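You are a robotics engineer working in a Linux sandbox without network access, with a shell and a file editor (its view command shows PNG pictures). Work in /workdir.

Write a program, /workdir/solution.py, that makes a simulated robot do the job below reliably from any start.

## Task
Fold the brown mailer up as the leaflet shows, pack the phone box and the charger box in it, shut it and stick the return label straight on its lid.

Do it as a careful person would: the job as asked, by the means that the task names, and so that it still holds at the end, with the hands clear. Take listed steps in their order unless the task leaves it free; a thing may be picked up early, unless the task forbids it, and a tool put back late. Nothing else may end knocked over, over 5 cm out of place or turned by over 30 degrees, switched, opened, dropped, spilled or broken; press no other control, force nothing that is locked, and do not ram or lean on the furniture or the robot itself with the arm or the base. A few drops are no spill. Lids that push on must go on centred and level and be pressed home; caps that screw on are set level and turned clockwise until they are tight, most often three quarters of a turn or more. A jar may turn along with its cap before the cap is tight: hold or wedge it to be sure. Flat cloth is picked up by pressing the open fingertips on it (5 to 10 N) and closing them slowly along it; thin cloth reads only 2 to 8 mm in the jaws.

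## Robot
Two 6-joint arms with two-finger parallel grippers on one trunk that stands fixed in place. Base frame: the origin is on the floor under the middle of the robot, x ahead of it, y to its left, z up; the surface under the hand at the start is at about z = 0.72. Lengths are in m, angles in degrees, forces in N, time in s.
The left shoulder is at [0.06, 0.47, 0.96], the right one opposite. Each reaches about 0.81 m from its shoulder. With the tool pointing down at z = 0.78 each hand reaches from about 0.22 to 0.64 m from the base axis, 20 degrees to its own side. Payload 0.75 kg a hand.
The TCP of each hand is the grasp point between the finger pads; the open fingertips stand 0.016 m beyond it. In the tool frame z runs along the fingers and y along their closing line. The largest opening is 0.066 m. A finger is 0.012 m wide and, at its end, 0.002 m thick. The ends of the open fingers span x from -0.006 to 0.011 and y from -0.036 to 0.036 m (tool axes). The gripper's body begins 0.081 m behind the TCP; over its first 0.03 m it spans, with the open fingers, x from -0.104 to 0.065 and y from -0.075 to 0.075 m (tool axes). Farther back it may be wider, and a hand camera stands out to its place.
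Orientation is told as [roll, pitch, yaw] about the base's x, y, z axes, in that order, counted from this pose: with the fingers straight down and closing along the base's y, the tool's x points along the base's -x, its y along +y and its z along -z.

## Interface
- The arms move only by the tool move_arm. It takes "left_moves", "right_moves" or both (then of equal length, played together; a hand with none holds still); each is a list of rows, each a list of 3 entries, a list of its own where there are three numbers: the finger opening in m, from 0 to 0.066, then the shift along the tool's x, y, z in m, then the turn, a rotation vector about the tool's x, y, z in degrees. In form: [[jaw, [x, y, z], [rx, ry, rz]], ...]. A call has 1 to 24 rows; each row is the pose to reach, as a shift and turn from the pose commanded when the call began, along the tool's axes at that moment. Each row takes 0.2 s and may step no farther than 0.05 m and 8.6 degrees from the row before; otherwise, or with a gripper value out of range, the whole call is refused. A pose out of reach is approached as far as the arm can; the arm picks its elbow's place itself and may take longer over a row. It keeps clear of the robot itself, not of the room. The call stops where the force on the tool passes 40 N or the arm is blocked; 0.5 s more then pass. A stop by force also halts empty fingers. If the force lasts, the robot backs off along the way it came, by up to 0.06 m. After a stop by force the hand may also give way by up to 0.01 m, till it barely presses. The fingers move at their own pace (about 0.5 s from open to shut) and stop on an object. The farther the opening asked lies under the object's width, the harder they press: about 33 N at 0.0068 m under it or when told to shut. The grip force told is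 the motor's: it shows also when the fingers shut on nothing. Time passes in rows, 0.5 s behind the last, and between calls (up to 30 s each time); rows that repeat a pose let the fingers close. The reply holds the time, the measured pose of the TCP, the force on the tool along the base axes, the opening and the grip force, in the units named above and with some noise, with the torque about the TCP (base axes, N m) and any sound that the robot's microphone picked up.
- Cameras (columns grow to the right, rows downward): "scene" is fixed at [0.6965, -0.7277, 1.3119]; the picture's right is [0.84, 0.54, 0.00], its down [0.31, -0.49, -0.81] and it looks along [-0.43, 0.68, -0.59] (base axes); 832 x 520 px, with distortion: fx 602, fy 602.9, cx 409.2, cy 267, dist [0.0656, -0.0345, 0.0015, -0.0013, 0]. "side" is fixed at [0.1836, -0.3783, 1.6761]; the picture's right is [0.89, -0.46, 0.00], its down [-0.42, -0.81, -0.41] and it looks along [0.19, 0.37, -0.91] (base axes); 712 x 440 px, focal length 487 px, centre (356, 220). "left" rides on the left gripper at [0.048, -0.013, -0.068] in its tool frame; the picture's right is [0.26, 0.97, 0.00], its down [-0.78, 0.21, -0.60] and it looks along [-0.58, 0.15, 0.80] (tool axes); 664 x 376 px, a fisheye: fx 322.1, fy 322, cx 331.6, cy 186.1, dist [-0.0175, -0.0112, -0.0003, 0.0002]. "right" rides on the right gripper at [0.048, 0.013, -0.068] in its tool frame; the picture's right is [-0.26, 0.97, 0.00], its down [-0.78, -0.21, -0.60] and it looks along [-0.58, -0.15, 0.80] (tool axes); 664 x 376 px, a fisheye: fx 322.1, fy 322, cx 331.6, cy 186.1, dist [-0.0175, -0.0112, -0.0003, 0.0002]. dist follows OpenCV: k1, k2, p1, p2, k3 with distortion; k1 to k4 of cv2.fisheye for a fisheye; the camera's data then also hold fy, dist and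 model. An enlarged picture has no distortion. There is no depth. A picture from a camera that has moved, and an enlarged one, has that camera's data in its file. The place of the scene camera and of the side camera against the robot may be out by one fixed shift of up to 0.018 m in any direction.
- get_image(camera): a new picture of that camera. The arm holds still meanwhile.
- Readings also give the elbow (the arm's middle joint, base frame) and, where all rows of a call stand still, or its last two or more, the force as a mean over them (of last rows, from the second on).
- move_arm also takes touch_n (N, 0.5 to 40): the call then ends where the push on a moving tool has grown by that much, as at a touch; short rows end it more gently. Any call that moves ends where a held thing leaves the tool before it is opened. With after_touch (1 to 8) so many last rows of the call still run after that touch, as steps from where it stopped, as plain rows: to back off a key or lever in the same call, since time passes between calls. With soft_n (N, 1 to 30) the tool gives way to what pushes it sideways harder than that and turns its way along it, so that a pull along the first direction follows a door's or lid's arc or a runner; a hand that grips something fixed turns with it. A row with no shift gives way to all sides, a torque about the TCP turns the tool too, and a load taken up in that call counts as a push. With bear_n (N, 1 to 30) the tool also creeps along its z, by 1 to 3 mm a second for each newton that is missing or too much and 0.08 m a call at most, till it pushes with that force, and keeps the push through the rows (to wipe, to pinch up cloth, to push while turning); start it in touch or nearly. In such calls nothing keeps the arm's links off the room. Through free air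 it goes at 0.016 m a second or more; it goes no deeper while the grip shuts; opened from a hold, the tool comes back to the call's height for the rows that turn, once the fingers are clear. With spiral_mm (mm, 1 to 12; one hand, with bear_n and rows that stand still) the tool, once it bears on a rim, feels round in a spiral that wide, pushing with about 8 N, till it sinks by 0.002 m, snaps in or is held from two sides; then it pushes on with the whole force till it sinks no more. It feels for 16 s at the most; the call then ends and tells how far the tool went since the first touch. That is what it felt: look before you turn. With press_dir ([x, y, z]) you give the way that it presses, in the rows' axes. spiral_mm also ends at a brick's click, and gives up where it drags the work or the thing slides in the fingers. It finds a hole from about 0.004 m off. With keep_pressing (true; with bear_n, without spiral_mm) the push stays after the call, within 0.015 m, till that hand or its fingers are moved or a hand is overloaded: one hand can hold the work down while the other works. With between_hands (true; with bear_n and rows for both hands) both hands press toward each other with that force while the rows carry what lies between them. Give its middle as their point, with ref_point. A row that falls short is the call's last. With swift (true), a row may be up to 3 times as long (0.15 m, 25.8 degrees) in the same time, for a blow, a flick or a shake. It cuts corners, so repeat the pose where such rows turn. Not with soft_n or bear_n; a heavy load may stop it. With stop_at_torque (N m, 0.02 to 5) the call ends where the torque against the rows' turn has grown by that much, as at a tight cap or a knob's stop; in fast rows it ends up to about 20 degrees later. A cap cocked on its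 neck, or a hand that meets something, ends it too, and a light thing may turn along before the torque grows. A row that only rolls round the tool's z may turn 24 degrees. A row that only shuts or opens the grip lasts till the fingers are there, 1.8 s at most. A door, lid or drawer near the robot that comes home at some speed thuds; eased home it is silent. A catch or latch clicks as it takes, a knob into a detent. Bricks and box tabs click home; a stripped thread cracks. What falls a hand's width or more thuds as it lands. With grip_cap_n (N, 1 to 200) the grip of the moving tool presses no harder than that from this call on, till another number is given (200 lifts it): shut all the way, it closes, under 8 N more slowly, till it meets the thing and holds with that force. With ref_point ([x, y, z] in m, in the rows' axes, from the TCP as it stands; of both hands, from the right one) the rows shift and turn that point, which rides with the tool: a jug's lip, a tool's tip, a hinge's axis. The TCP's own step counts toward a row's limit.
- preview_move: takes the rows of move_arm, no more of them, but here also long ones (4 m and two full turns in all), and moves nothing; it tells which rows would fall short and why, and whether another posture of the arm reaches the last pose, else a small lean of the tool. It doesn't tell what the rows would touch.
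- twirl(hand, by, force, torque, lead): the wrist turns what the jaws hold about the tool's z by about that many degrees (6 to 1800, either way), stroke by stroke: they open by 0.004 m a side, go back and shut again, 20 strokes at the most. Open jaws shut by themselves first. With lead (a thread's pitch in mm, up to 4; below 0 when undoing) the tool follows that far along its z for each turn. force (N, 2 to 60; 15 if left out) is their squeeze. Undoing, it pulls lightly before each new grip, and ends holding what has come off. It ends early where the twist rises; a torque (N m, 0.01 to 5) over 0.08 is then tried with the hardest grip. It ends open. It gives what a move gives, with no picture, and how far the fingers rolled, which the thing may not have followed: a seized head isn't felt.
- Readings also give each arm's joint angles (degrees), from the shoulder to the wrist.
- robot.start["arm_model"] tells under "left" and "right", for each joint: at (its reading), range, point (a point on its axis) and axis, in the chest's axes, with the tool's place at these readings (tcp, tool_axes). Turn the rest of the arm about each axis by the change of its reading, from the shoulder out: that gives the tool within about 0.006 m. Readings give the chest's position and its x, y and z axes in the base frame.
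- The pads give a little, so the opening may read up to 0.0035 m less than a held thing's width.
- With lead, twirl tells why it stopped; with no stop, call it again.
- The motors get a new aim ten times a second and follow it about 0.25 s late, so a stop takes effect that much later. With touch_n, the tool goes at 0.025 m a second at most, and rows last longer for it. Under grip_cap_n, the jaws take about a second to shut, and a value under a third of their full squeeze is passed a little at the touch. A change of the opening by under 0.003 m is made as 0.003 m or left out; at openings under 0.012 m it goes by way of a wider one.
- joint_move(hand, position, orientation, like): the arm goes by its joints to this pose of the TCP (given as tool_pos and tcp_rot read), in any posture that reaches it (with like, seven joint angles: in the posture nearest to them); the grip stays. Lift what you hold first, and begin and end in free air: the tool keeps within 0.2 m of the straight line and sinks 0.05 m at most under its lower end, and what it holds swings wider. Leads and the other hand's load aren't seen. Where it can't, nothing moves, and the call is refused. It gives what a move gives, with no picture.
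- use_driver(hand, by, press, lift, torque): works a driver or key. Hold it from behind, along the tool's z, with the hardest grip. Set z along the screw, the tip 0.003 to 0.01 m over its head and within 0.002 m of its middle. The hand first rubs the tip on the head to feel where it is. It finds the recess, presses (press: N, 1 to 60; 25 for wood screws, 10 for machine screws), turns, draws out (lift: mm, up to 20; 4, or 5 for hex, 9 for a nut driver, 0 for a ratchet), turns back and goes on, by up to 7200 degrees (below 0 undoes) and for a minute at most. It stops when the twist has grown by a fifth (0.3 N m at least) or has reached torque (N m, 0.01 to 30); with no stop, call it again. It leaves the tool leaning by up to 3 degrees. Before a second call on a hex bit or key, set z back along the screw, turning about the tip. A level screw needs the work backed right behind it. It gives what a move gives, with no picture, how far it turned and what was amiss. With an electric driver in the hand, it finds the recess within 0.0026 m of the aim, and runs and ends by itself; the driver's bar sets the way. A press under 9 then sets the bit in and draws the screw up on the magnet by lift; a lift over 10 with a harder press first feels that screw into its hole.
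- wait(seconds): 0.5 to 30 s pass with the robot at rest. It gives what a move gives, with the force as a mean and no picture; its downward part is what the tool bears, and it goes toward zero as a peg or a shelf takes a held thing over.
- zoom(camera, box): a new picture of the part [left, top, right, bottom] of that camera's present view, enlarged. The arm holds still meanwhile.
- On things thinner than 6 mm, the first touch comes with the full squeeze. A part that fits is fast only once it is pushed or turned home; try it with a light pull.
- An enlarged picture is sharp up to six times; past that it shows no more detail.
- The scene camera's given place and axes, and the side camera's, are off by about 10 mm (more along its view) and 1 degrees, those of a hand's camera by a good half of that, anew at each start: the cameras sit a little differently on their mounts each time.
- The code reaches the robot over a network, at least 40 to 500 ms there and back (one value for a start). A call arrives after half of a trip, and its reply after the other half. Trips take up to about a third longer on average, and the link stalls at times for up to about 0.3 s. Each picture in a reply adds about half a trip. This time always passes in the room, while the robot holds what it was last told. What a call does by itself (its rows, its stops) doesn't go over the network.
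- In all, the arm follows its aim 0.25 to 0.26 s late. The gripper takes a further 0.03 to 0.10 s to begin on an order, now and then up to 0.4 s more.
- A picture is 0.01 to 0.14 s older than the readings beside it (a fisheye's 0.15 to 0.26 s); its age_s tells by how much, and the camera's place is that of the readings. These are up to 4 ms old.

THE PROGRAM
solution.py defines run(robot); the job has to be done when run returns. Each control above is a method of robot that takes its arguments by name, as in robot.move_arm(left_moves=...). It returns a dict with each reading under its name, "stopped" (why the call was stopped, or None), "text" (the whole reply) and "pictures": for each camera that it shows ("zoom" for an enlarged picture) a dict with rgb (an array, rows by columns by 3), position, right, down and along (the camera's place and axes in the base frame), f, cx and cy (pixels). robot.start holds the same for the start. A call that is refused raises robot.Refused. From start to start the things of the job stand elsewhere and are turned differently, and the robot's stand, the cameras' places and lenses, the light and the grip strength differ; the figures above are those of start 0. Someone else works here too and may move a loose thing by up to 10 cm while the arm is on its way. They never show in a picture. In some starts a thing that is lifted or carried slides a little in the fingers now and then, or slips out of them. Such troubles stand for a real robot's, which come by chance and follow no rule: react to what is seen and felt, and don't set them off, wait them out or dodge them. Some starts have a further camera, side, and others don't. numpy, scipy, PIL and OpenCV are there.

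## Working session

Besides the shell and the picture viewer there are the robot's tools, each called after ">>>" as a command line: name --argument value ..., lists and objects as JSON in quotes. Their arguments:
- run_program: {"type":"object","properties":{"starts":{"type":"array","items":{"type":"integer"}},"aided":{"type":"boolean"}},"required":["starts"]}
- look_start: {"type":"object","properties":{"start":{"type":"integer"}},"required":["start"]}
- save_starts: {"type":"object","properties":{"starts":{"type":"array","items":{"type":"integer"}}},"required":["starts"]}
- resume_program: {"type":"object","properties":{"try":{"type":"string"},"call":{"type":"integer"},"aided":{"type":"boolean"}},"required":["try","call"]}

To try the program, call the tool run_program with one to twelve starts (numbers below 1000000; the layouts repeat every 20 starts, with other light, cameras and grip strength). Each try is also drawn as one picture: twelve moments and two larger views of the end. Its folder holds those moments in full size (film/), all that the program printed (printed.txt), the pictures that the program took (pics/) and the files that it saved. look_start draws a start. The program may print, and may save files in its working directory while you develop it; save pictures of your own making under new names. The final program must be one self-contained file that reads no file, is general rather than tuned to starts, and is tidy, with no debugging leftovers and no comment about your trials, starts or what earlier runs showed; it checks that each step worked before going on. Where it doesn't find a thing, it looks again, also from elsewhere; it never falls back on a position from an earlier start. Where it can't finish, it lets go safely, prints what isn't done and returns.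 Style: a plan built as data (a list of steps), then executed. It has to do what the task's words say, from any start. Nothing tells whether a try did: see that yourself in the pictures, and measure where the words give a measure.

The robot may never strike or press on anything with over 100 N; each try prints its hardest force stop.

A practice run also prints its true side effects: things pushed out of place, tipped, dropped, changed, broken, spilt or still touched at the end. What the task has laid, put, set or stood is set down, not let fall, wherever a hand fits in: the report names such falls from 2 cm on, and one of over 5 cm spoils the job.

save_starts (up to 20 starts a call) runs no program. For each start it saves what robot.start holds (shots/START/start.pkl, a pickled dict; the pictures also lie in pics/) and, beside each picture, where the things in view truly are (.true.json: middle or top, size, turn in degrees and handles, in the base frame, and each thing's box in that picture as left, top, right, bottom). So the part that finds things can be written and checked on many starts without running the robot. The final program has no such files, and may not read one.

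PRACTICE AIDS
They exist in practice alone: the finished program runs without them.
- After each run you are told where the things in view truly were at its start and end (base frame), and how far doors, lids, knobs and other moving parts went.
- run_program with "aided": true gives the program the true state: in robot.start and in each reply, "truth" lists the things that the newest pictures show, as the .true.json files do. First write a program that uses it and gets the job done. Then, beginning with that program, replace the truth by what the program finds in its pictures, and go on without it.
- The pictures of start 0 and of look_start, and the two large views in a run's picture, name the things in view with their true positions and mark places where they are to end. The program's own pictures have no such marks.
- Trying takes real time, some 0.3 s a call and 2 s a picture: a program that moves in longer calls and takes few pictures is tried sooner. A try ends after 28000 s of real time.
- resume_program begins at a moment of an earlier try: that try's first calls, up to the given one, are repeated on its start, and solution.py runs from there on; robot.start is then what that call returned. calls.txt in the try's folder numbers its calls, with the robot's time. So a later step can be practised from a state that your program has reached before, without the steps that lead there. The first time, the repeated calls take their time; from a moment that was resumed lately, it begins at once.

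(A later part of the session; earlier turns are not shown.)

```bash
cd /workdir/src; cat a_math.py b_arms.py
```

```text
"""Fold the brown mailer, pack both boxes in it, shut it and stick the return label on.

The job is a list of steps (PLAN). A step is carried out by strokes, which are lists of hand
moves in the mailer's frame, and is checked with the hand cameras before the next one begins.
Lengths are in metres in the base frame and in millimetres in the mailer's frame, where u runs
from the front wall to the lid, v to the left and z up.
"""
import re
from collections import namedtuple
from itertools import product

import cv2
import numpy as np
from scipy.optimize import least_squares
from scipy.spatial import cKDTree

TABLE = 0.72
SIDES = {'left': 1, 'right': -1}
UP = np.array([0., 0., 1.])
DOWN = np.diag([-1., 1., -1.])              # the tool pointing down, closing along y
TIP = np.array([0.0025, 0., 0.016])         # the fingertips in the tool frame
norm, rad, deg = np.linalg.norm, np.radians, np.degrees


class Trouble(Exception):
    """Something went wrong that another attempt may mend."""


# ---------------------------------------------------------------- geometry

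def unit(v):
    return np.asarray(v, float) / norm(v)


def rot(vector):
    return cv2.Rodrigues(np.asarray(vector, float))[0]


def rotvec(R):
    w = np.array([R[2, 1] - R[1, 2], R[0, 2] - R[2, 0], R[1, 0] - R[0, 1]]) / 2
    s, c = norm(w), (np.trace(R) - 1) / 2
    if s < 1e-6 and c < 0:
        return cv2.Rodrigues(np.ascontiguousarray(R))[0].ravel()
    return w * (np.arctan2(s, c) / s if s > 1e-9 else 1)


def rx(a):
    c, s = np.cos(a), np.sin(a)
    return np.array([[1, 0, 0], [0, c, -s], [0, s, c]])


def ry(a):
    c, s = np.cos(a), np.sin(a)
    return np.array([[c, 0, s], [0, 1, 0], [-s, 0, c]])


def rz(a):
    c, s = np.cos(a), np.sin(a)
    return np.array([[c, -s, 0], [s, c, 0], [0, 0, 1]])


def pose(p, R=np.eye(3)):
    T = np.eye(4)
    T[:3, :3], T[:3, 3] = R, p
    return T


def inv(T):
    return pose(-T[:3, :3].T @ T[:3, 3], T[:3, :3].T)


def apply(T, points):
    return np.asarray(points) @ T[:3, :3].T + T[:3, 3]


def twist(x):
    return pose(x[:3], rot(x[3:6]))


def blend(A, B, t):
    turn = rotvec(A[:3, :3].T @ B[:3, :3])
    return pose(A[:3, 3] + t * (B[:3, 3] - A[:3, 3]), A[:3, :3] @ rot(t * turn))


def apart(A, B):
    """Distance and angle (degrees) between two poses."""
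    return norm(A[:3, 3] - B[:3, 3]), deg(norm(rotvec(A[:3, :3].T @ B[:3, :3])))


def planar(x, y, yaw, z=TABLE):
    return pose([x, y, z], rz(yaw))


def xy_yaw(T):
    return np.array([T[0, 3], T[1, 3], np.arctan2(T[1, 0] - T[0, 1], T[0, 0] + T[1, 1])])


def at_tip(p, R, offset=TIP):
    """The tool pose that puts the fingertips at p."""
    return pose(np.asarray(p) - R @ offset, R)


def lean(u=0, v=0, spin=0):
    """A hand leaning toward +v, then toward +u. At spin 0 it closes along v, camera toward -u."""
    return ry(rad(u)) @ rx(-rad(v)) @ rz(rad(spin)) @ DOWN


def tool(wrist, closing):
    """A hand whose wrist lies in one direction and whose fingers close along the other."""
    z = -unit(wrist)
    y = unit(closing - z * (z @ closing))
    return np.c_[np.cross(y, z), y, z]


# ---------------------------------------------------------------- arm kinematics

LIMITS = rad([[-175, 175], [-104, 70], [2, 178], [-175, 175], [-105, 126], [-175, 175]])
UPPER_ARM, FOREARM, WRIST = np.array([0.0596, 0, 0.3]), 0.3, 0.1997
STIFFNESS = np.array([60., 245., 220., 12., 37., 12.])      # N m per radian
FRICTION = rad([0.25, 0.67, 0.45, 0.15, 0.12, 0.3])         # how far each joint trails its aim


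def shoulder(side):
    return np.array([0.06, 0.47 * side, 0.96])


def links(side, q):
    """The tool pose, and a point and the axis of each joint."""
    S, R1 = shoulder(side), rz(-side * q[0])
    R2 = R1 @ ry(q[1])
    R3 = R2 @ ry(q[2])
    R4 = R3 @ rz(-side * q[3])
    R = R4 @ ry(q[4]) @ rz(-side * q[5])
    elbow = S + R2 @ UPPER_ARM
    wrist = elbow + R3[:, 2] * FOREARM
    axes = [-side * UP, R1[:, 1], R1[:, 1], -side * R3[:, 2], R4[:, 1], -side * R[:, 2]]
    points = [S, S, elbow, wrist, wrist, wrist]
    return pose(wrist + R[:, 2] * WRIST, R), np.array(points), np.array(axes)


def fk(side, q):
    return links(side, q)[0]


def jacobian(side, q, offset):
    T, points, axes = links(side, q)
    return np.cross(axes, apply(T, offset) - points).T


def gravity(side, q):
    """The torque of the arm's weight on each joint."""
    T, P, A = links(side, q)
    centres = np.array([(P[1] + P[2]) / 2, (P[2] + P[4]) / 2, apply(T, [0, 0, -0.11])])
    mass = np.array([[1, 1, 1]] * 2 + [[0, 1, 1]] + [[0, 0, 1]] * 3) * [0.8, 0.9, 0.9]
    arm = centres[None] - P[:, None]
    return -9.81 * (mass * (arm[..., 1] * A[:, :1] - arm[..., 0] * A[:, 1:2])).sum(1)


def sag(side, q):
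    return rad([0, 0.14, 0.14, 0, 0.1, 0]) * gravity(side, q)


def postures(side, T):
    """Joint angles for a pose, with the wrist bent the usual way and flipped."""
    d = T[:3, 3] - T[:3, 2] * WRIST - shoulder(side)
    azimuth, upper = np.arctan2(d[1], d[0]), norm(UPPER_ARM)
    crook = np.arctan2(UPPER_ARM[0], UPPER_ARM[2])
    bend = np.arccos(np.clip((d @ d - upper ** 2 - FOREARM ** 2) / (2 * upper * FOREARM), -1, 1))
    lift = (np.arctan2(np.hypot(d[0], d[1]), d[2]) - crook
            - np.arctan2(FOREARM * np.sin(bend), upper + FOREARM * np.cos(bend)))
    M = (rz(azimuth) @ ry(lift + bend + crook)).T @ T[:3, :3]
    return [np.array([-side * azimuth, lift, bend + crook,
                      -side * np.arctan2(s * M[1, 2], s * M[0, 2]),
                      s * np.arccos(np.clip(M[2, 2], -1, 1)),
                      -side * np.arctan2(s * M[2, 1], -s * M[2, 0])]) for s in (1, -1)]


def ik(side, T, near):
    """The joint angles for a pose that lie nearest to the given ones."""
    both = postures(side, T)
    for q in both:
        q[[3, 5]] += 2 * np.pi * np.round((near - q)[[3, 5]] / (2 * np.pi))
    return min(both, key=lambda q: norm(q - near))


def leeway(q):
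    """Degrees left before a joint's limit, the stretched elbow or the straight wrist."""
    gaps = deg(np.minimum(q - LIMITS[:, 0], LIMITS[:, 1] - q)) + [0, 0, 0, 7, 0, 5]
    return min(gaps.min(), deg(q[2]) - 22, deg(abs(q[4])) - 5)


# ---------------------------------------------------------------- cameras

def camera_pose(camera):
    u, _, v = np.linalg.svd(np.array([camera['right'], camera['down'], camera['along']]).T)
    return pose(camera['position'], u @ v)


def project(camera, T, points):
    """Pixels of base-frame points, with the camera at pose T."""
    d, k = (np.asarray(points) - T[:3, 3]) @ T[:3, :3], camera.get('dist')
    if camera.get('model') == 'fisheye':
        r = np.hypot(d[..., 0], d[..., 1]) + 1e-12
        t = np.minimum(np.arctan2(r, d[..., 2]), 1.6)
        gain = t * np.polyval([*k[3::-1], 1], t * t) / r
        x, y = d[..., 0] * gain, d[..., 1] * gain
    else:
        x, y = (d[..., i] / np.maximum(d[..., 2], 1e-4) for i in (0, 1))
        if k is not None:
            r2 = np.minimum(x * x + y * y, 1.5)
            gain = np.polyval([k[4], k[1], k[0], 1], r2)
            x, y = (x * gain + 2 * k[2] * x * y + k[3] * (r2 + 2 * x * x),
                    y * gain + k[2] * (r2 + 2 * y * y) + 2 * k[3] * x * y)
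    return np.stack([x * camera['f'] + camera['cx'], y * camera.get('fy', camera['f']) + camera['cy']], -1)


def sample(image, pixels):
    x, y = (np.float32(pixels[..., i]) for i in (0, 1))
    return cv2.remap(image, x, y, cv2.INTER_LINEAR, borderMode=cv2.BORDER_REPLICATE)


# ---------------------------------------------------------------- driving the arms

Aim = namedtuple('Aim', 'pose jaw push')
Row = namedtuple('Row', 'command aim q')


class Arm:
    """One arm: its readings, its calibration and what it was last told."""

    def __init__(self, name):
        self.name, self.side = name, SIDES[name]
        self.calibration = np.zeros(21)     # camera mount, joint offsets, give under weight, shoulder mount
        self.trailing, self.trim, self.rise, self.contact = np.zeros(6), np.zeros(6), 0, TIP
        self.read = self.q = self.width = self.grip = self.row = None

    def update(self, reply):
        roll, pitch, yaw = rad(reply[self.name + '_tcp_rot'])
        self.read = pose(reply[self.name + '_tool_pos'], rz(yaw) @ ry(pitch) @ rx(roll) @ DOWN)
        self.q = rad(reply[self.name + '_joint angles'])[[0, 1, 3, 4, 5, 6]]
        self.width, self.grip = reply[self.name + '_gripper_width'], reply[self.name + '_grasp_force']

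    def error(self, q, calibration=None):
        """What takes a pose as read to the true pose."""
        c = self.calibration if calibration is None else calibration
        offsets, mount = c[6:12].copy(), pose(shoulder(self.side))
        offsets[[1, 2, 4]] += c[12:15] * gravity(self.side, q)[[1, 2, 4]]
        return mount @ twist(c[15:]) @ inv(mount) @ fk(self.side, q + offsets) @ inv(fk(self.side, q))

    def pose(self):
        return self.error(self.q) @ self.read

    def miss(self):
        """From the fingertips to where they are meant to be."""
        return apply(self.row.aim.pose, self.contact) - apply(self.pose(), self.contact)

    def relax(self):
        self.trim, self.rise = np.zeros(6), 0

    def nudge(self):
        """Lean each joint's command a little harder against its friction, toward the aim."""
        miss = self.row.q - ik(self.side, self.read, self.q)
        miss = np.clip(miss, -0.015, 0.015) * (np.abs(miss) > rad(0.06))
        trailing = np.where(miss * self.trailing < 0, 0.5 * np.sign(miss), self.trailing) + 0.9 * miss / FRICTION
        self.trailing = np.clip(trailing, -1, 1)
        self.trim = self.trim + (trailing - self.trailing) * FRICTION

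    def stay(self, jaw):
        """Take the present pose as the commanded one."""
        self.row = Row(self.read, Aim(self.pose(), jaw, np.zeros(3)), self.q)

    def solve(self, T, near):
        """Joint angles for a true pose. At a limit of the wrist, the fingertips still get there."""
        q = ik(self.side, T, near)
        for _ in range(2):
            target = inv(self.error(q)) @ T
            q = ik(self.side, target, q)
        allowed = np.clip(q, LIMITS[:, 0] + 0.02, LIMITS[:, 1] - 0.02)
        if np.abs(allowed - q)[3:].max() > rad(15) or q[1] > LIMITS[1, 1] + rad(6) or q[2] < rad(12):
            raise Trouble(f'a pose is out of the {self.name} arm\'s reach')
        if (allowed != q)[3:].any():
            q[3:] = allowed[3:]
            for _ in range(3):
                miss = apply(target, self.contact) - apply(fk(self.side, q), self.contact)
                q[:3] += np.linalg.solve(jacobian(self.side, q, self.contact)[:, :3], miss)
        return q

    def plan(self, aim, before):
        """The row for an aim, allowing for the joints' sag, friction and give."""
        q = self.solve(aim.pose, before)
        self.trailing = np.clip(self.trailing + (q - before) / rad(0.15), -1, 1)
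        give = jacobian(self.side, q, self.contact).T @ aim.push / STIFFNESS
        return Row(fk(self.side, q - sag(self.side, q) + FRICTION * self.trailing + self.trim + give), aim, q)


def between(a, b, t):
    return Aim(blend(a.pose, b.pose, t), a.jaw + t * (b.jaw - a.jaw), a.push + t * (b.push - a.push))


class Driver:
    """Moves the arms through true poses."""

    def __init__(self, robot):
        self.robot, self.clicks = robot, 0
        self.arms = {side: Arm(name) for name, side in SIDES.items()}
        self.take(robot.wait(seconds=0.5))
        for arm in self.arms.values():
            arm.stay(arm.width)

    def take(self, reply):
        for arm in self.arms.values():
            arm.update(reply)
        self.clicks += str(reply.get('heard')).count('click')
        return reply

    def move(self, ways, step=30, turn=7, hold=0, **options):
        """Lead each arm through its list of aims, by at most step mm and turn degrees a row."""
        rows = {arm: [arm.row] for arm in ways}
        for aims in zip(*ways.values()):
            legs = [(arm, rows[arm][-1].aim, aim) for arm, aim in zip(ways, aims)]
            count = int(np.ceil(max(max(*np.divide(apart(a.pose, b.pose), (step / 1e3, turn)),
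                                        norm(b.push - a.push) / 4, 1) for _, a, b in legs) - 1e-6))
            for arm, a, b in legs:
                for t in np.arange(1, count + 1) / count:
                    rows[arm].append(arm.plan(between(a, b, t), rows[arm][-1].q))
        queue = list(zip(*rows.values()))[1:]
        queue += queue[-1:] * hold
        for _ in range(len(queue) + 4):
            queue = self.send(list(ways), queue, options)
            if not queue:
                return
        raise Trouble('an arm is kept from its way')

    def send(self, arms, queue, options):
        """Play one call's worth of rows and return those that are left.

        The rows go on after a grip has slid off, or after a jolt to the hand that holds the work down.
        """
        i, last = 0, [arm.row for arm in arms]
        while i < min(len(queue), 24):
            if any(max(np.divide(apart(a.command, b.command), (0.049, 8.4))) > 1 for a, b in zip(last, queue[i])):
                queue.insert(i, [b._replace(command=blend(a.command, b.command, 0.5)) for a, b in zip(last, queue[i])])
            else:
                i, last = i + 1, queue[i]
        moves = {}
        for k, arm in enumerate(arms):
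            steps = [(rows[k].aim.jaw, inv(arm.row.command) @ rows[k].command) for rows in queue[:i]]
            moves[arm.name + '_moves'] = [[float(np.clip(jaw, 0, 0.066)), T[:3, 3].tolist(),
                                           deg(rotvec(T[:3, :3])).tolist()] for jaw, T in steps]
        reply = self.take(self.robot.move_arm(**moves, **options))
        stopped = str(reply['stopped'] or '')
        short = re.findall(r'(\w+) hand out of reach.*?row (\d+).*?short by ([\d.]+)', reply['text'])
        i = min(map(int, [i, *re.findall(r'row (\d+)', stopped)[:1], *(row for _, row, _ in short)]))
        for arm, row in zip(arms, queue[i - 1]):
            arm.row = row
            for _, _, distance in (entry for entry in short if entry[0] == arm.name):
                arm.stay(row.aim.jaw)
                if float(distance) > 0.03:
                    raise Trouble(f'the {arm.name} arm falls short')
        if not stopped:
            return queue[i:]
        holders = [(arm, arm.row.aim) for arm in self.arms.values() if arm not in arms and arm.row.aim.push.any()]
        self.halt()
        for arm, aim in holders:
            self.move({arm: [aim._replace(push=0.85 * aim.push)]})
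        if 'held thing' in stopped or any(arm.name in stopped for arm, _ in holders):
            return queue[i - 1:]
        raise Trouble(stopped)

    def halt(self):
        """After a stop both arms stand where they are."""
        for arm in self.arms.values():
            arm.stay(arm.row.aim.jaw)

    @staticmethod
    def attempt(action, *arguments, **options):
        """Tell whether an action ran to its end."""
        try:
            action(*arguments, **options)
        except Trouble:
            return False
        return True

    def settle(self, arms):
        """Trim the commands until the fingertips are where they are meant to be."""
        for _ in range(6):
            off = [arm for arm in arms if norm(arm.miss()) > 0.0012]
            if not off:
                return
            for arm in off:
                arm.nudge()
            self.move({arm: [arm.row.aim] for arm in off}, hold=1)

    def swing(self, arm, aim, flip=False):
        """Go to an aim by the joints, with the wrist bent the usual way or flipped."""
        arm.relax()
        if abs(aim.jaw - arm.row.aim.jaw) > 0.002:
            self.move({arm: [arm.row.aim._replace(jaw=aim.jaw)]})
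        if self.by_joints(arm, aim, flip):
            return
        aside = pose([0, 0.08 * arm.side, 0.07])
        self.move({arm: [arm.row.aim._replace(pose=aside @ arm.row.aim.pose)]})
        if not self.by_joints(arm, aim._replace(pose=aside @ aim.pose), flip):
            raise Trouble(f'the {arm.name} arm finds no way to a pose')
        self.move({arm: [aim]})

    def by_joints(self, arm, aim, flip):
        row = arm.plan(aim, postures(arm.side, aim.pose)[flip])
        trailing, M = np.sign(row.q - arm.q), row.command[:3, :3] @ DOWN
        angles = [np.arctan2(M[2, 1], M[2, 2]), -np.arcsin(M[2, 0]), np.arctan2(M[1, 0], M[0, 0])]
        try:
            reply = self.take(self.robot.joint_move(
                hand=arm.name, position=row.command[:3, 3].tolist(), orientation=deg(angles).tolist(),
                like=np.insert(deg(row.q), 2, 0).tolist()))
        except self.robot.Refused:
            return False
        arm.row, arm.trailing = row, trailing
        if reply['stopped']:
            self.halt()
            if 'held thing' not in reply['stopped']:
                raise Trouble(reply['stopped'])
        return not reply['stopped']

    def wait(self, seconds):
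        self.take(self.robot.wait(seconds=seconds))

    def photos(self, *arms):
        """Views of these hands' cameras, once the arms have come to rest."""
        self.wait(0.6)
        return [View(self.robot.get_image(camera=arm.name)['pictures'][arm.name], arm) for arm in arms]

    # The verbs of a stroke.

    def perform(self, stroke, side, frame, goal=None):
        """Play a stroke in a frame. A tow takes that frame to the goal."""
        for who, verb, ways, options in stroke:
            arms = [self.arms[w * side] for w in who]
            if verb == 'tow':
                self.tow(arms, frame, goal, **options)
                frame = goal
            else:
                getattr(self, 'do_' + verb)(arms, frame, *ways, **options)

    @staticmethod
    def aim(arm, frame, way):
        arm.contact = way.offset(arm.side)
        push = frame[:3, :3] @ np.multiply(way.push, (1, arm.side, 1))
        return Aim(pose(arm.rise * UP) @ frame @ way.pose(arm.side), way.grip / 1e3, push)

    def tow(self, arms, start, goal, squeeze=0, **options):
        """Carry the hands along with a frame while they press toward each other."""
        ways, rest = {}, {}
        for arm, other in zip(arms, arms[::-1]):
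            aim = arm.row.aim
            gap = (apply(other.row.aim.pose, TIP) - apply(aim.pose, TIP)) * (1, 1, 0)
            push = aim.push + squeeze * gap / (norm(gap) + 1e-9)
            shifts = [blend(start, goal, t / 6) @ inv(start) for t in range(7)]
            ways[arm] = [Aim(D @ aim.pose, aim.jaw, D[:3, :3] @ push) for D in shifts]
            rest[arm] = [ways[arm][-1]._replace(push=aim.push)]
        self.move(ways, hold=1, **options)
        self.move(rest, hold=1)

    def do_go(self, arms, frame, *ways, **options):
        self.move({arm: [self.aim(arm, frame, way) for way in ways] for arm in arms}, **options)

    def do_turn(self, arms, frame, way, flip):
        for arm in arms:
            self.swing(arm, self.aim(arm, frame, way), flip)

    def do_settle(self, arms, _):
        self.settle(arms)

    def do_relax(self, arms, _):
        for arm in arms:
            arm.relax()

    def do_ground(self, arms, _):
        """Count heights from the surface that the fingertips now bear on."""
        for arm in arms:
            arm.rise = np.clip(arm.rise - arm.miss()[2], -0.004, 0.004)

    def do_dwell(self, _, __, seconds):
        self.wait(seconds)

    def do_feel(self, arms, _, least, most):
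        for arm in arms:
            if not least <= arm.width * 1e3 <= most:
                raise Trouble(f'the {arm.name} hand does not hold what it should')

    def do_arrive(self, arms, _, within):
        for arm in arms:
            if norm(arm.miss()) * 1e3 > within:
                raise Trouble(f'something is in the {arm.name} hand\'s way')

    def do_if(self, arms, frame, test, then):
        if test(self, arms[0]):
            self.perform(then, arms[0].side, frame)

    def do_pinch(self, arms, frame, first, *ways):
        self.do_go(arms, frame, first.but(grip=first.jaw - 5, push=first.push), hold=3, grip_cap_n=7)
        extra = np.clip(arms[0].width * 1e3 - first.jaw, -5, 5)
        ways = [way.but(jaw=way.jaw + extra, grip=way.jaw + extra - 5, push=way.push) for way in ways]
        self.do_go(arms, frame, *ways, turn=8, hold=1)
        self.do_go(arms, frame, ways[-1].but((0, 0, 2)), hold=1)
```

```bash
cd /workdir/src; cat c_model.py f_strokes.py
```

```text
# ---------------------------------------------------------------- the mailer

CARD = 2.8
Panel = namedtuple('Panel', 'parent hinge axis outline')


def cut_blank():
    """The panels of the flat blank, each after its parent."""
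    def whole(half):
        return half + [(u, -v) for u, v in half[::-1]]

    notch = [(-104.2, 1), (-105.5, 5.5), (-109.2, 9.3), (-114.7, 11.2)]
    tuck = [(225.1, 82.5), (255.5, 82.5), (264.2, 80.9), (271.3, 76), (276.1, 69.1), (277.9, 61)]
    ear = [(59.6, 94.9), (112.9, 94.9), (111, 121.9), (97.1, 146.5), (63.7, 146.5), (59.6, 142.7)]
    wing = [(117.8, 87.2), (218.6, 87.2), (200.7, 136.7), (164.2, 136.7), (153, 130.4),
            (138.5, 120.4), (128.1, 110.5), (122, 102.3), (118.6, 94.6)]
    outer = [(56.5, 98.2), (57.8, 104), (57.8, 157.3)]
    top = [(53.6, 157.3), (53.4, 164.1)]
    inner = [(53.4, 164.1), (50.5, 220.2), (41, 220.2), (38.2, 222.9), (20.7, 222.9), (18.2, 220.2)]
    outer, top, inner = (p + [(-u, v) for u, v in p[::-1]] for p in (outer, top, inner))
    panels = {'base': (None, (0, 0), (0, 0), whole([(-56.5, 98.2), (56.5, 98.2)])),
              'front': ('base', (-56.5, 0), (0, 1), whole(notch + [(-114.7, 94.9), (-56.5, 94.9)])),
              'back': ('base', (56.5, 0), (0, -1), whole([(56.5, 94.9), (115.3, 94.9)])),
              'lid': ('back', (115.3, 0), (0, -1), whole([(115.3, 87.2), (225.1, 87.2)])),
              'tuck': ('lid', (225.1, 0), (0, -1), whole(tuck))}
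    for tag, side in (('L', 1), ('R', -1)):
        for name, parent, hinge, outline in (
                ('front_ear', 'front', 94.9, [(-u, v) for u, v in ear]),
                ('back_ear', 'back', 94.9, ear), ('wing', 'lid', 87.2, wing),
                ('outer', 'base', 98.2, outer), ('top', 'outer' + tag, 157.3, top),
                ('inner', 'top' + tag, 164.1, inner)):
            panels[name + tag] = (parent, (0, side * hinge), (side, 0), np.multiply(outline, (1, side)))
    return {name: Panel(parent, np.r_[hinge, 0.], np.r_[axis, 0.], np.array(outline, float))
            for name, (parent, hinge, axis, outline) in panels.items()}


PANELS = cut_blank()
SLOTS = [np.array([(17.6, 89.2), (41.4, 89.2), (41.4, 93.7), (17.6, 93.7)]) * (a, b)
         for a in (1, -1) for b in (1, -1)]


def fold(angles):
    """For each panel, the pose that takes the flat blank's mid-plane to the mailer's frame."""
    frames = {'base': pose([0, 0, CARD / 2])}
    for name, panel in PANELS.items():
        if panel.parent:
            R = rot(panel.axis * rad(angles.get(name, 0.)))
            frames[name] = frames[panel.parent] @ pose(panel.hinge - R @ panel.hinge, R)
    return frames


def along(outline, step, phase=0.5):
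    """Points along a closed outline, and the outward normal at each."""
    points, normals = [], []
    turning = np.sign(cv2.contourArea(np.float32(outline), oriented=True))
    for a, b in zip(outline, np.roll(outline, -1, 0)):
        count = max(1, round(norm(b - a) / step))
        points += [a + (b - a) * (i + phase) / count for i in range(count)]
        normals += [turning * unit(b - a)[::-1] * (1, -1)] * count
    return tuple(np.c_[p, np.zeros(len(p))] for p in (points, normals))


# ---------------------------------------------------------------- strokes

class Way:
    """A waypoint of the left hand in the mailer's frame; the right hand takes its mirror image.

    The tip of one finger (1 or -1; 0 for the middle between them) lies at p when the fingers
    are jaw apart. grip is the opening asked for, and push the force that the tip is to exert.
    """

    def __init__(self, p, R, jaw=0, finger=0, grip=None, push=(0, 0, 0)):
        self.p, self.R, self.jaw, self.finger = np.array(p, float), R, jaw, finger
        self.grip, self.push = jaw if grip is None else grip, push

    def but(self, shift=(0, 0, 0), back=0, jaw=None, **changes):
        """The same waypoint without its push, shifted, drawn back along the fingers or otherwise changed."""
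        way = Way(self.p + shift - back * self.R[:, 2], self.R, self.jaw, self.finger, self.grip)
        if jaw is not None:
            way.jaw = way.grip = jaw
        vars(way).update(changes)
        return way

    def offset(self, side):
        return TIP + [0, side * self.finger * (self.jaw / 2 + 1) / 1e3, 0]

    def pose(self, side):
        M = np.diag([1., side, 1.])
        return at_tip(M @ self.p / 1e3, M @ self.R @ M, self.offset(side))


Move = namedtuple('Move', 'who verb ways options')
OWN, OTHER, BOTH = (1,), (-1,), (1, -1)
LOOKOUT = Way((0, 250, 170), lean(0, 0, 270), 66)
BYPASS = 245                                # a box in the hand passes the wings this far to the left
HOLD_FLAT = {'front': Way((35, 25, 2.8), lean(0, 25, 90), 50), 'back': Way((0, 207, 2.8), lean(0, 9, 90), 50)}
HOLD_BASE = Way((-12, 27, 3.2), lean(-4, 24, 200))
HOLD_WALL = Way((-15, 92, 61.5), lean(0, 36))


def move(verb, *ways, who=OWN, **options):
    return [Move(who, verb, ways, options)]


def perch(way):
    """Where a hand turns to a waypoint's orientation, clear of everything."""
    return Way((-15, 195, 145), way.R, way.grip)


def reach(*ways, who=OWN, flip=False):
    return (move('turn', perch(ways[0]), who=who, flip=flip)
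            + move('go', *ways, who=who, step=25, hold=1) + move('settle', who=who))


def leave(*ways, who=OWN):
    return move('go', *ways, perch(ways[-1]), who=who, step=30) + move('relax', who=who)


def press(way, force, who=OWN):
    touching, pressing = (way.but(push=(0, 0, -share)) for share in (min(force, 7), force))
    return (reach(way.but((0, 10, 95)), way.but((0, 0, 7)), who=who) + move('go', way, who=who, step=4)
            + move('go', touching, who=who, hold=1) + move('ground', who=who)
            + move('go', pressing, who=who, hold=1) + move('arrive', who=who, within=8))


def release(way, who=OWN):
    return move('go', way, way.but((0, 0, 12)), who=who, step=10) + leave(way.but((0, 10, 95)), who=who)


def held(stroke, hold, force):
    """A stroke during which the other hand holds the mailer down."""
    return stroke[:1] + press(hold, force, OTHER) + stroke[1:] + release(hold, OTHER)


def mirrored(stroke):
    return [step._replace(who=tuple(-w for w in step.who)) for step in stroke]


def on_panel(name, point, **angles):
    """A point of the flat blank, and its panel's axes, with the mailer folded to these angles."""
    frame = fold(angles)[name]
    return apply(frame, point), frame[:3, :3]


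def tow_by_pressing(u, v, *slopes):
    """Slide the flat blank under the fingertips of both hands."""
    enter, part = [], []
    for who, slope in zip((OWN, OTHER), slopes):
        way = Way((u, v, CARD), lean(0, slope, 270))
        enter += press(way, 13, who)
        part += release(way, who)
    return enter + move('tow', who=BOTH, step=5, turn=1.5) + move('settle', who=BOTH) + part


def tow_by_wall(angle, slope):
    """Slide the mailer by its front wall."""
    p, R = on_panel('front', (-100, 45, 0), front=angle)
    free = Way(p, R @ tool((-np.cos(rad(slope)), np.sin(rad(slope)), 0), UP), 30)
    grip = free.but(jaw=0)
    return (reach(free.but(back=70), free.but(back=22)) + move('go', free, step=8, hold=1) + move('go', grip, hold=4)
            + move('feel', least=0.5, most=6) + move('go', grip.but((0, 0, 2))) + move('tow', step=7, turn=2)
            + move('settle') + move('go', free, hold=3) + leave(free.but(back=70)))


def tow_by_corners(slope):
    """Slide the folded mailer with the fingers of each hand astride one of two opposite corners."""
    enter, part = [], []
    for who, end in ((OWN, 1), (OTHER, -1)):
        outward = np.array([end, 1, 0]) / np.sqrt(2)
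        astride = Way((58 * end, 99.5, 45) - 9 * outward, lean(0, slope, 270 - 45 * end), 34)
        free = astride.but(22 * outward)
        enter += reach(free.but((0, 25, 70)), free, who=who) + move('go', astride, who=who, step=5, hold=1)
        part += move('go', free, who=who, step=8) + leave(free.but((0, 25, 70)), who=who)
    return enter + move('tow', who=BOTH, squeeze=6, step=5, turn=1.5) + part


def tow_options(angles):
    """The (stroke, side) options for towing the mailer as it is folded, the best one first."""
    if angles['lid'] > 30:
        return [(tow_by_corners(slope), side) for slope in (25, 35) for side in (1, -1)]
    if angles['front'] > 60:
        return [(tow_by_wall(angles['front'], slope), side) for slope in (8, 24) for side in (1, -1)]
    return [(tow_by_pressing(*point, *slopes), 1) for point in ((85, 120), (30, 125), (170, 110))
            for slopes in ((8, 8), (0, 22), (22, 0), (22, 22))]


def pinch_stroke(u, edge, top=30, spin=0):
    """One fingertip bears on the card while the other takes a flap by its edge and raises it."""
    finger = 1 if spin else -1
    ways = [Way((u, edge - 62, CARD), lean(0, -a, spin), 61 - 5 * (a / 50) ** 2, finger, push=(0, 0, -9))
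            for a in (-2.4, 0, 3, 7, 12, 18, 24, 30, 36) if a <= top]
    end = ways[-1].but(jaw=66)
    return (press(ways[0].but(jaw=66), 9) + move('pinch', *ways)
            + move('go', end.but((0, 0, 12)), step=5, grip_cap_n=200) + leave(end.but((0, 15, 90))))


# The wall's angle, its ear's bend, and how far the hand is turned toward the wall's top.
WALL_KEYS = {'front': ((45, 36, 26), (70, 20, 42), (90, 0, 47), (105, -7, 47), (120, -13, 47),
                       (135, -18, 47), (152, -26, 47), (164, -33, 47)),
             'back': ((45, 26, 24), (70, 12, 30), (90, 0, 30), (105, -5, 30), (120, -12, 30),
                      (135, -19, 30), (152, -28, 30))}


def ear_grip(wall, angle, bend, turn):
    sign = 1 if wall == 'back' else -1
    wrist = np.array([sign * np.sin(rad(turn)), np.cos(rad(turn)), 0])
    p, R = on_panel(wall + '_earL', np.array([sign * 86, 120, -2.4]) - 6 * wrist,
                    **{wall: angle, wall + '_earL': bend})
    return Way(p, R @ tool(wrist, -UP), 3, 1, grip=0, push=(0, 0, min(0, 90 - angle) / 15))


def take_flat_wall(wall, turn):
    """Slide a finger under a wall's raised ear, grip the ear and start the wall upward."""
    grip = ear_grip(wall, 0, 46, turn)
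    out = unit(-grip.R[:, 2] * [1, 1, 0])
    under = [Way(grip.p * [1, 1, 0] + out * d + UP * z, grip.R, 66, 1) for d, z in ((43, 4.5), (35, 2.5), (5, 4))]
    rising = ear_grip(wall, 20, 44 if wall == 'front' else 39, turn + (WALL_KEYS[wall][0][2] - turn) / 3)
    return (reach(under[0].but((0, 0, 60)), under[0], flip=wall == 'back') + move('go', *under[1:], step=8)
            + move('go', grip.but(grip=3), step=5) + move('go', grip, hold=3) + move('feel', least=0.5, most=6),
            move('go', rising, *[ear_grip(wall, *key) for key in WALL_KEYS[wall][:2]], step=8, turn=5))


def take_standing_wall(wall, angle, bend):
    """Grip the ear of a wall that is part of the way up."""
    grip = ear_grip(wall, angle, bend, WALL_KEYS[wall][1][2])
    open_ = grip.but(jaw=36, finger=0)
    return (reach(open_.but(back=50), open_, flip=wall == 'back') + move('go', grip, hold=4)
            + move('feel', least=0.5, most=6), [])


def wall_stroke(wall, take, rise):
    """Take a wall by its ear, bend it well past upright and let the crease set."""
    over = [ear_grip(wall, *key) for key in WALL_KEYS[wall][2:]]
    free = over[0].but(jaw=30, finger=0)
    return held(take + rise + move('go', *over, step=8, turn=5, hold=2) + move('dwell', seconds=30)
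                + move('go', *over[-2::-1], step=8, turn=6) + move('go', free, hold=2) + leave(free.but(back=50)),
                HOLD_FLAT[wall], 12)


# The sweeping fingertip (u, v, z) and the opening, on the way in and on the way out.
EAR_KEYS = {'back': (((60, 131, 26, 8), (41, 127, 29, 22), (28, 116, 33, 38), (22, 100, 37, 47), (23, 86, 33, 47),
                      (30, 74, 26, 35), (40, 66, 22, 24), (47, 65, 21, 16)),
                     ((43, 65, 21, 16), (37, 66, 22, 21), (27, 74, 24, 29), (21, 84, 26, 32), (21, 94, 28, 46))),
            'front': (((62, 131, 22, 8), (41, 127, 26, 22), (28, 116, 31, 38), (22, 100, 36, 48), (23, 86, 33, 48),
                       (30, 74, 26, 33), (41, 67, 22, 18), (48, 65, 22, 11)),
                      ((41, 65, 22, 11), (34, 67, 22, 18), (26, 74, 24, 26), (21, 84, 26, 31), (21, 94, 28, 46)))}


def ear_stroke(wall, angle, bend):
    """One finger sweeps an ear round and squeezes it to its wall; the other backs the wall."""
    sign = 1 if wall == 'back' else -1
    corner = on_panel(wall + '_earL', (sign * 100, 146.5, 0), **{wall: angle, wall + '_earL': min(bend, 0)})[0]

    def way(u, v, z, jaw, slant=0.):
        wrist = (slant - 0.24, 0.8, 0.55) if wall == 'back' else (slant, 0.7, 0.7)
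        return Way((sign * u, v, z), tool(wrist, np.array([1., 0, 0])), jaw, -sign)

    inward, outward = EAR_KEYS[wall]
    first = way(max(abs(corner[0]), 58) + 23, 134, 28, 4, 0.16)
    return (reach(first.but(back=50), first, flip=True)
            + move('go', way(*inward[0], 0.07), *[way(*key) for key in inward[1:]], step=10, hold=2)
            + move('go', *[way(*key) for key in outward], step=12) + leave(way(*outward[-1]).but(back=70)))


def lift_stroke():
    """Slide a finger under a flat side and raise it."""
    R = lean(8, 45, 180)
    under = [Way((-28, v, z), R, 50, -1) for v, z in ((232, 4.5), (226, 2.5), (206, 4))]
    lift = [Way((-28, 98 + r * np.cos(rad(a)), r * np.sin(rad(a))), R, 50, -1)
            for a, r in ((15, 105), (35, 103), (55, 102), (75, 100), (95, 97), (108, 93))]
    return (reach(under[0].but((0, 0, 60)), under[0], flip=True) + move('go', *under[1:], step=5)
            + move('go', *lift, step=15, hold=1) + move('go', *lift[-2:2:-1], step=20) + leave(lift[3].but(back=50)))


# The rolling fingertip (v, z), the hand's lean, the opening, and the force outward and downward.
ROLL_KEYS = {'over': ((190, 78, 38, 16, 0, 0), (168, 68, 38, 16, 0, 0), (143, 67, 38, 16, 0, 0),
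                      (117, 74, 38, 32, 0, 0), (88, 75, 38, 54, 0, 2)),
             'crease': ((81, 67, 30, 50, 0, 6), (81, 58, 22, 44, 0, 10)),
             'ease': ((80, 63, 22, 44, 0, 1), (71, 60, 22, 44, 0, 1), (68, 53, 20, 42, 0, 3)),
             'again': ((138, 95, 42, 66, 0, 0), (88, 88, 45, 66, 0, 0), (66, 85, 45, 66, 0, 0), (53, 77, 40, 62, 0, 0),
                       (57, 61, 30, 50, 0, 2), (62, 50, 20, 42, 0, 3)),
             'down': ((67, 45, 15, 38, 0, 4), (67, 34, 10, 32, 0, 5), (71, 23, 3, 30, 1, 2), (80, 21, -2, 26, 3, -4))}


def roll_stroke(creased=False):
    """Push a raised side upright, roll its inner wall over, and squeeze and draw it into the slots.

    If the inner wall hangs inward already, it is the outer finger that pushes the side upright.
    """
    def squeeze(slope, z, force, grip=0):
        return Way((-28, 90, z), lean(9, slope, 180), 8.4, 1, grip=grip, push=(0, 0, -force))

    def draw(grip):
        return (move('go', squeeze(-2, 18, grip - 1), hold=3, grip_cap_n=grip)
                + move('go', squeeze(-2, 18, 2), squeeze(-2, 18, 0, 14), hold=2))

    over, crease, ease, again, down = ([Way((-28, v, z), lean(9, slope, 180), jaw, 1, push=(0, out, -force))
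                                        for v, z, slope, jaw, out, force in keys] for keys in ROLL_KEYS.values())
    if creased:
        stroke = reach(again[0].but((0, 0, 45)), again[0], flip=True) + move('go', *again[1:], step=7, turn=4, hold=1)
    else:
        stroke = (reach(over[0].but((0, 10, 45)), *over[:2], flip=True) + move('go', *over[2:], step=10, hold=1)
                  + move('go', crease[0], step=5, hold=1) + move('go', crease[1], step=5, hold=1)
                  + move('dwell', seconds=10) + move('go', *ease, step=5, hold=1))
    rocking = sum((move('go', squeeze(*key), turn=3, hold=2)
                   for key in ((-2, 24, -2, 24), (-2, 25, -3), (7, 25, -3), (1, 24, -2))), [])
    stroke += (move('go', *down, step=6, hold=1) + move('go', squeeze(1, 23, -4), step=4, hold=3)
               + 3 * move('if', test=lambda drive, arm: arm.width > 0.0096, then=rocking) + draw(13))
    for grip in (19, 25):
        anew = move('go', squeeze(-2, 29, 0, 14), hold=1) + move('go', squeeze(-2, 29, 0), hold=5, grip_cap_n=grip)
        stroke += move('if', test=lambda drive, arm: not drive.clicks, then=anew + draw(grip))
    free = Way((-28, 78, 19), lean(9, 0, 180), 36, 1)
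    return (stroke + move('go', free, step=4, hold=2, grip_cap_n=200)
            + leave(free.but((0, 0, 75)), free.but((0, 40, 100), R=over[0].R)))


def seat_stroke(force=25):
    """Press on a rolled wall so that its tabs click home."""
    way = Way((-24, 89.5, 62), lean(-6, 3, 270))
    return press(way, force) + move('dwell', seconds=1) + release(way)


def pick_ways(R):
    """In a frame under a box's middle: where the hand's camera sees the box, and where the hand grips it."""
    return Way(18 * UP - R @ (-47, 0, 99), R, 66), Way((0, 0, 4 + 33 * abs(R[2, 1])), R, 66)


def holding(width):
    return move('feel', least=width - 6, most=width + 4)


def pick_stroke(R, width):
    """Grip a box that lies on the table, and lift it."""
    above, way = pick_ways(R)
    return (move('go', above, way.but((0, 0, 30)), step=20, hold=1) + move('settle') + move('go', way, step=8, hold=1)
            + move('arrive', within=11) + move('settle') + move('go', way.but(grip=0), hold=4) + holding(width)
            + move('go', way.but((0, 0, 30), grip=0), above.but(grip=0), step=15, hold=1) + holding(width))


def slide_stroke(slope, shift):
    """Press on a box and slide it by a shift, in a frame under its middle."""
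    start = Way((0, 0, 18), lean(slope))
    end, above = start.but(shift), (50 * np.sin(rad(slope)), 0, 120)
    return (move('turn', start.but(above), flip=False) + move('go', start.but((0, 0, 12)), step=15, hold=1)
            + move('settle') + move('go', start, start.but(push=(0, 0, -5)), step=4, hold=1)
            + move('go', end.but(push=(0, 0, -5)), step=6, hold=1)
            + move('go', end, end.but((0, 0, 12)), end.but(above), step=12) + move('relax'))


def return_stroke(R, beside):
    """Set the box in the hand back where it was taken from."""
    above, way = pick_ways(R)
    return (move('turn', beside.but(grip=0), flip=False) + move('go', above.but(grip=0), way.but((0, 0, 30), grip=0))
            + move('go', way.but((0, 0, 2), grip=0), step=6, hold=1) + move('go', way, hold=3)
            + move('go', way.but((0, 0, 30)), above, beside))


def put_stroke(way):
    """Set the box in the hand down inside the mailer."""
    beside, above = (way.but(p=np.array(p, float)) for p in ((-30, BYPASS, 110), (-20, 0, 110)))
    opening = way.jaw + 6
    free = way.but(jaw=opening)
    return (move('turn', beside, flip=False) + holding(way.jaw) + move('go', above, way.but(back=65), step=15, hold=1)
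            + move('arrive', within=14) + move('settle') + holding(way.jaw)
            + move('go', way.but(back=12), step=8, hold=1) + move('arrive', within=14) + move('settle')
            + move('go', way, step=3, hold=1) + move('go', free, hold=3) + move('go', free.but(back=60), step=10)
            + move('go', above.but(jaw=opening), beside.but(jaw=opening), step=30) + move('relax'))


# For each box: where it is put, gripped across its width or, turned by a quarter, across its length.
PUTS = {'phone': [Way((8, 0, 10), lean(-12, 0, 270), 58, grip=0)],
        'charger': [Way((-3, 0, 25), lean(-5, 0, 270), 40, grip=0), Way((2, 0, 26), lean(-9, 0, 270), 56, grip=0)]}


def wing_grip(lid, wing, jaw=3, grip=0):
    p, R = on_panel('wingL', (195.3, 115.2, 0), back=88, lid=lid, wingL=wing)
    return Way(p, R @ tool((np.cos(rad(8)), np.sin(rad(8)), 0), -UP), jaw, grip=grip)


def on_lid(lid, R, r=92, v=20):
    return Way(on_panel('lid', (115.3 + r, v, -2.5), back=91, lid=lid)[0], R)


def wing_stroke(lid=0, left=0, right=0):
    """Fold both wings in, and lower the lid until the side walls hold them."""
    off, downward = wing_grip(48, 93, 16, 16), [on_lid(a, lean(8, 28, 270)) for a in (48, 58, 68, 78, 88)]

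    def take(who, wing):
        open_ = wing_grip(lid, wing, 50, 50)
        return (move('turn', open_.but((0, 25, 0), back=90), who=who, flip=False)
                + move('go', open_.but(back=30), open_, who=who, step=15, hold=1) + move('settle', who=who)
                + move('go', wing_grip(lid, wing), who=who, hold=5) + move('feel', who=who, least=0.5, most=6))

    def let_go(who):
        return (move('go', off, who=who, hold=2) + move('go', off.but(back=25), who=who, step=10)
                + move('go', off.but((0, 25, 50), back=25), who=who, step=20) + move('relax', who=who))

    inward = [wing_grip(0, a) for a in range(16, 97, 16) if a > min(left, right, 90)]
    return (take(OWN, left) + take(OTHER, right) + move('go', *inward, who=BOTH, step=8, turn=6, hold=1)
            + move('go', *[wing_grip(a, 96) for a in range(8, 49, 8)], who=BOTH, step=8, turn=4, hold=2)
            + let_go(OWN) + move('go', downward[0].but((5, 90, 60)), downward[0].but((15, 0, 15)), step=20, hold=1)
            + move('go', downward[0], step=6, hold=1) + let_go(OTHER)
            + move('go', off.but((0, 110, 60), back=25), who=OTHER) + press(HOLD_WALL, 15, OTHER)
            + move('go', *downward[1:], downward[-1].but(push=(0, 0, -4)), step=6, hold=2) + move('dwell', seconds=5)
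            + move('go', downward[3], downward[1], step=8) + leave(downward[1].but((0, 10, 60)))
            + release(HOLD_WALL, OTHER))


def tuck_grip(lid, tuck, jaw=3, grip=0):
    p, R = on_panel('tuck', (253.1, 72, 0), back=91, lid=lid, tuck=tuck)
    return Way(p, R @ tool((0, 1, 0), UP), jaw, grip=grip)


def crease_stroke(lid=65, tuck=0, dwell=8):
    """Take the tuck flap from the side and bend it past square."""
    open_, free = tuck_grip(lid, tuck, 44, 44), tuck_grip(44, 62, 14, 14)
    keys = [key for key in ((54, 22), (44, 45), (37, 68), (34, 90), (34, 110)) if key[1] > tuck + 10]
    return (reach(open_.but((0, 0, 25), back=70), open_.but(back=30), open_, flip=True)
            + move('go', tuck_grip(lid, tuck), hold=5) + move('feel', least=0.5, most=6)
            + move('go', *[tuck_grip(*key) for key in keys], step=6, turn=5, hold=1) + move('dwell', seconds=dwell)
            + move('go', tuck_grip(40, 80), tuck_grip(44, 62), step=6, turn=5) + move('go', free, hold=3)
            + move('go', free.but(back=25), step=8) + leave(free.but((0, 0, 25), back=70)))


def corner_grip(lid, tuck, jaw, s, inward, down, v=-42):
    """One fingertip on the tuck flap, s from its crease, and the other on the lid."""
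    p = on_panel('tuck', (225.1 + s, v, -2.5), back=91, lid=lid, tuck=tuck)[0]
    hinge = on_lid(lid, DOWN, 0, v).p
    d = unit(on_lid(lid, DOWN, 50, v).p - hinge)
    foot = (p - hinge) @ d
    q = hinge + d * (foot - np.sqrt(jaw ** 2 - norm(p - hinge) ** 2 + foot ** 2))
    return Way(p, lean(-deg(np.arctan2(q[2] - p[2], q[0] - p[0])), 24, 270), jaw, -1, push=(inward, 0, -down))


def tuck_stroke():
    """Squeeze the tuck flap under the lid and steer its edge in behind the front wall."""
    ways = [corner_grip(*key) for key in (
        (46, 58, 66, 40, 0, 0), (50, 76, 66, 42, 0.5, 0), (52, 92, 62, 42, 1, 0), (53, 108, 56, 40, 1.5, 0),
        (53, 122, 50, 38, 2, 0), (59, 119, 48, 33, 1.5, 1), (65, 114, 48, 28, 1, 2), (70, 108, 50, 24, 1, 4),
        (76, 101, 52, 19, 0, 5))]
    free = ways[-1].but((-8, 0, 3), jaw=66)
    return (reach(ways[0].but((0, 60, 50)), ways[0].but((0, 0, 15)))
            + move('go', *ways[:5], step=5, turn=4, hold=2) + move('settle')
            + move('go', *ways[5:], step=4, turn=3, hold=2) + move('relax')
            + move('go', free, step=5, hold=1) + leave(free.but((0, 0, 55)), free.but((0, 80, 65))))


def shut_stroke(force=15):
    """Press the lid down."""
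    ways = [on_lid(a, lean(0, 14, 270), v=0) for a in (66, 70, 80, 89)]
    return (reach(ways[0].but((0, 20, 55)), ways[0].but((0, 0, 15))) + move('go', *ways[1:], step=5, hold=1)
            + move('go', ways[-1].but(push=(0, 0, -force)), hold=3) + release(ways[-1]))


# How the label is held: the hand's turn from the label's axis, and where the fingertips lie on it.
Hold = namedtuple('Hold', 'turn u v')
LABEL_END = 31                              # u and v count from this far before the label's middle


def label_grip(p, slope, hold, jaw):
    """The label's near end, at p, between fingers that lie one above the other."""
    R = ry(rad(slope)) @ rx(rad(max(0, hold.turn - 60) / 3))
    wrist = -np.cos(rad(hold.turn)), np.sin(rad(hold.turn)), 0
    return Way(p + R @ (hold.u, hold.v, 0), R @ tool(wrist, -UP), jaw)


def aside(way, distance):
    """A waypoint drawn back, on the level, from the label."""
    return way.but(-distance * unit(way.R[:, 2] * [1, 1, 0]))


def peel_stroke(hold, slope, flip):
    """Take the label by the end that overhangs the feeder, in a frame under the label's middle."""
    way = label_grip((-LABEL_END, 0, 74.5 + 10 * np.tan(rad(slope))), slope, hold, 28)
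    before = aside(way, 26)
    return (move('turn', before.but((0, 0, 80)), flip=flip) + move('go', before, step=15, hold=1) + move('settle')
            + move('go', way, step=8, hold=1) + move('settle') + move('go', way.but(jaw=0), hold=5)
            + move('go', way.but((0, 0, 25), jaw=0), step=5) + move('go', way.but((0, 0, 90), jaw=0), step=15))


def show_stroke(hold, flip, v=22):
    """Hold the label over the lid, and bring the other hand's camera to face it."""
    way, viewer = label_grip((-15, v, 136), 38, hold, 0), Way((70, -v + 5, 165), lean(-6, 22, 180), 66)
    return (move('turn', way.but((0, 0, 25)), flip=flip) + move('go', way, step=12, hold=1) + move('settle')
            + move('turn', viewer.but((-30, 150, 0)), who=OTHER, flip=False) + move('go', viewer, who=OTHER, hold=1))


def stick_stroke(hold, v=22):
    """Lay the label on the lid, far end first; the other hand pins it while the fingers slide out."""
    ways = [label_grip((u, v, 61 + max(z, hold.turn / 4.5)), slope, hold, 0) for u, z, slope in (
        (-15, 75, 38), (-15, 50, 38), (-19, 40, 37), (-24, 28, 35), (-28, 16, 33), (-30, 10, 32))]
    pin, free = Way((22, -v, 61), lean(12, 25, 270)), ways[-1].but(jaw=10)
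    return (move('go', Way((40, 150, 165), lean(-6, 22, 180), 66), who=OTHER)
            + move('go', *ways[:2], step=12, hold=1) + move('settle')
            + move('go', *ways[2:], step=4, hold=1) + press(pin, 9, OTHER) + move('go', free, hold=4)
            + move('go', aside(free, 24), step=3, hold=1) + move('go', aside(free, 28).but((0, 0, 70)), step=15)
            + release(pin, OTHER))


def smooth_stroke(v=22):
    """Dab the label down all over with both fingertips."""
    dabs = [Way((0, v + across, 61), lean(0, 15, 270), jaw) for jaw, across in ((18, 15), (18, -15), (58, -15), (58, 15))]
    stroke = reach(dabs[0].but((0, 0, 60)), dabs[0].but((0, 0, 8)))
    for dab in dabs:
        stroke += move('go', dab.but((0, 0, 8)), dab, dab.but(push=(0, 0, -10)), step=6, hold=2)
        stroke += move('go', dab, dab.but((0, 0, 10)), step=8)
    return stroke + leave(dabs[-1].but((0, 0, 70)))
```

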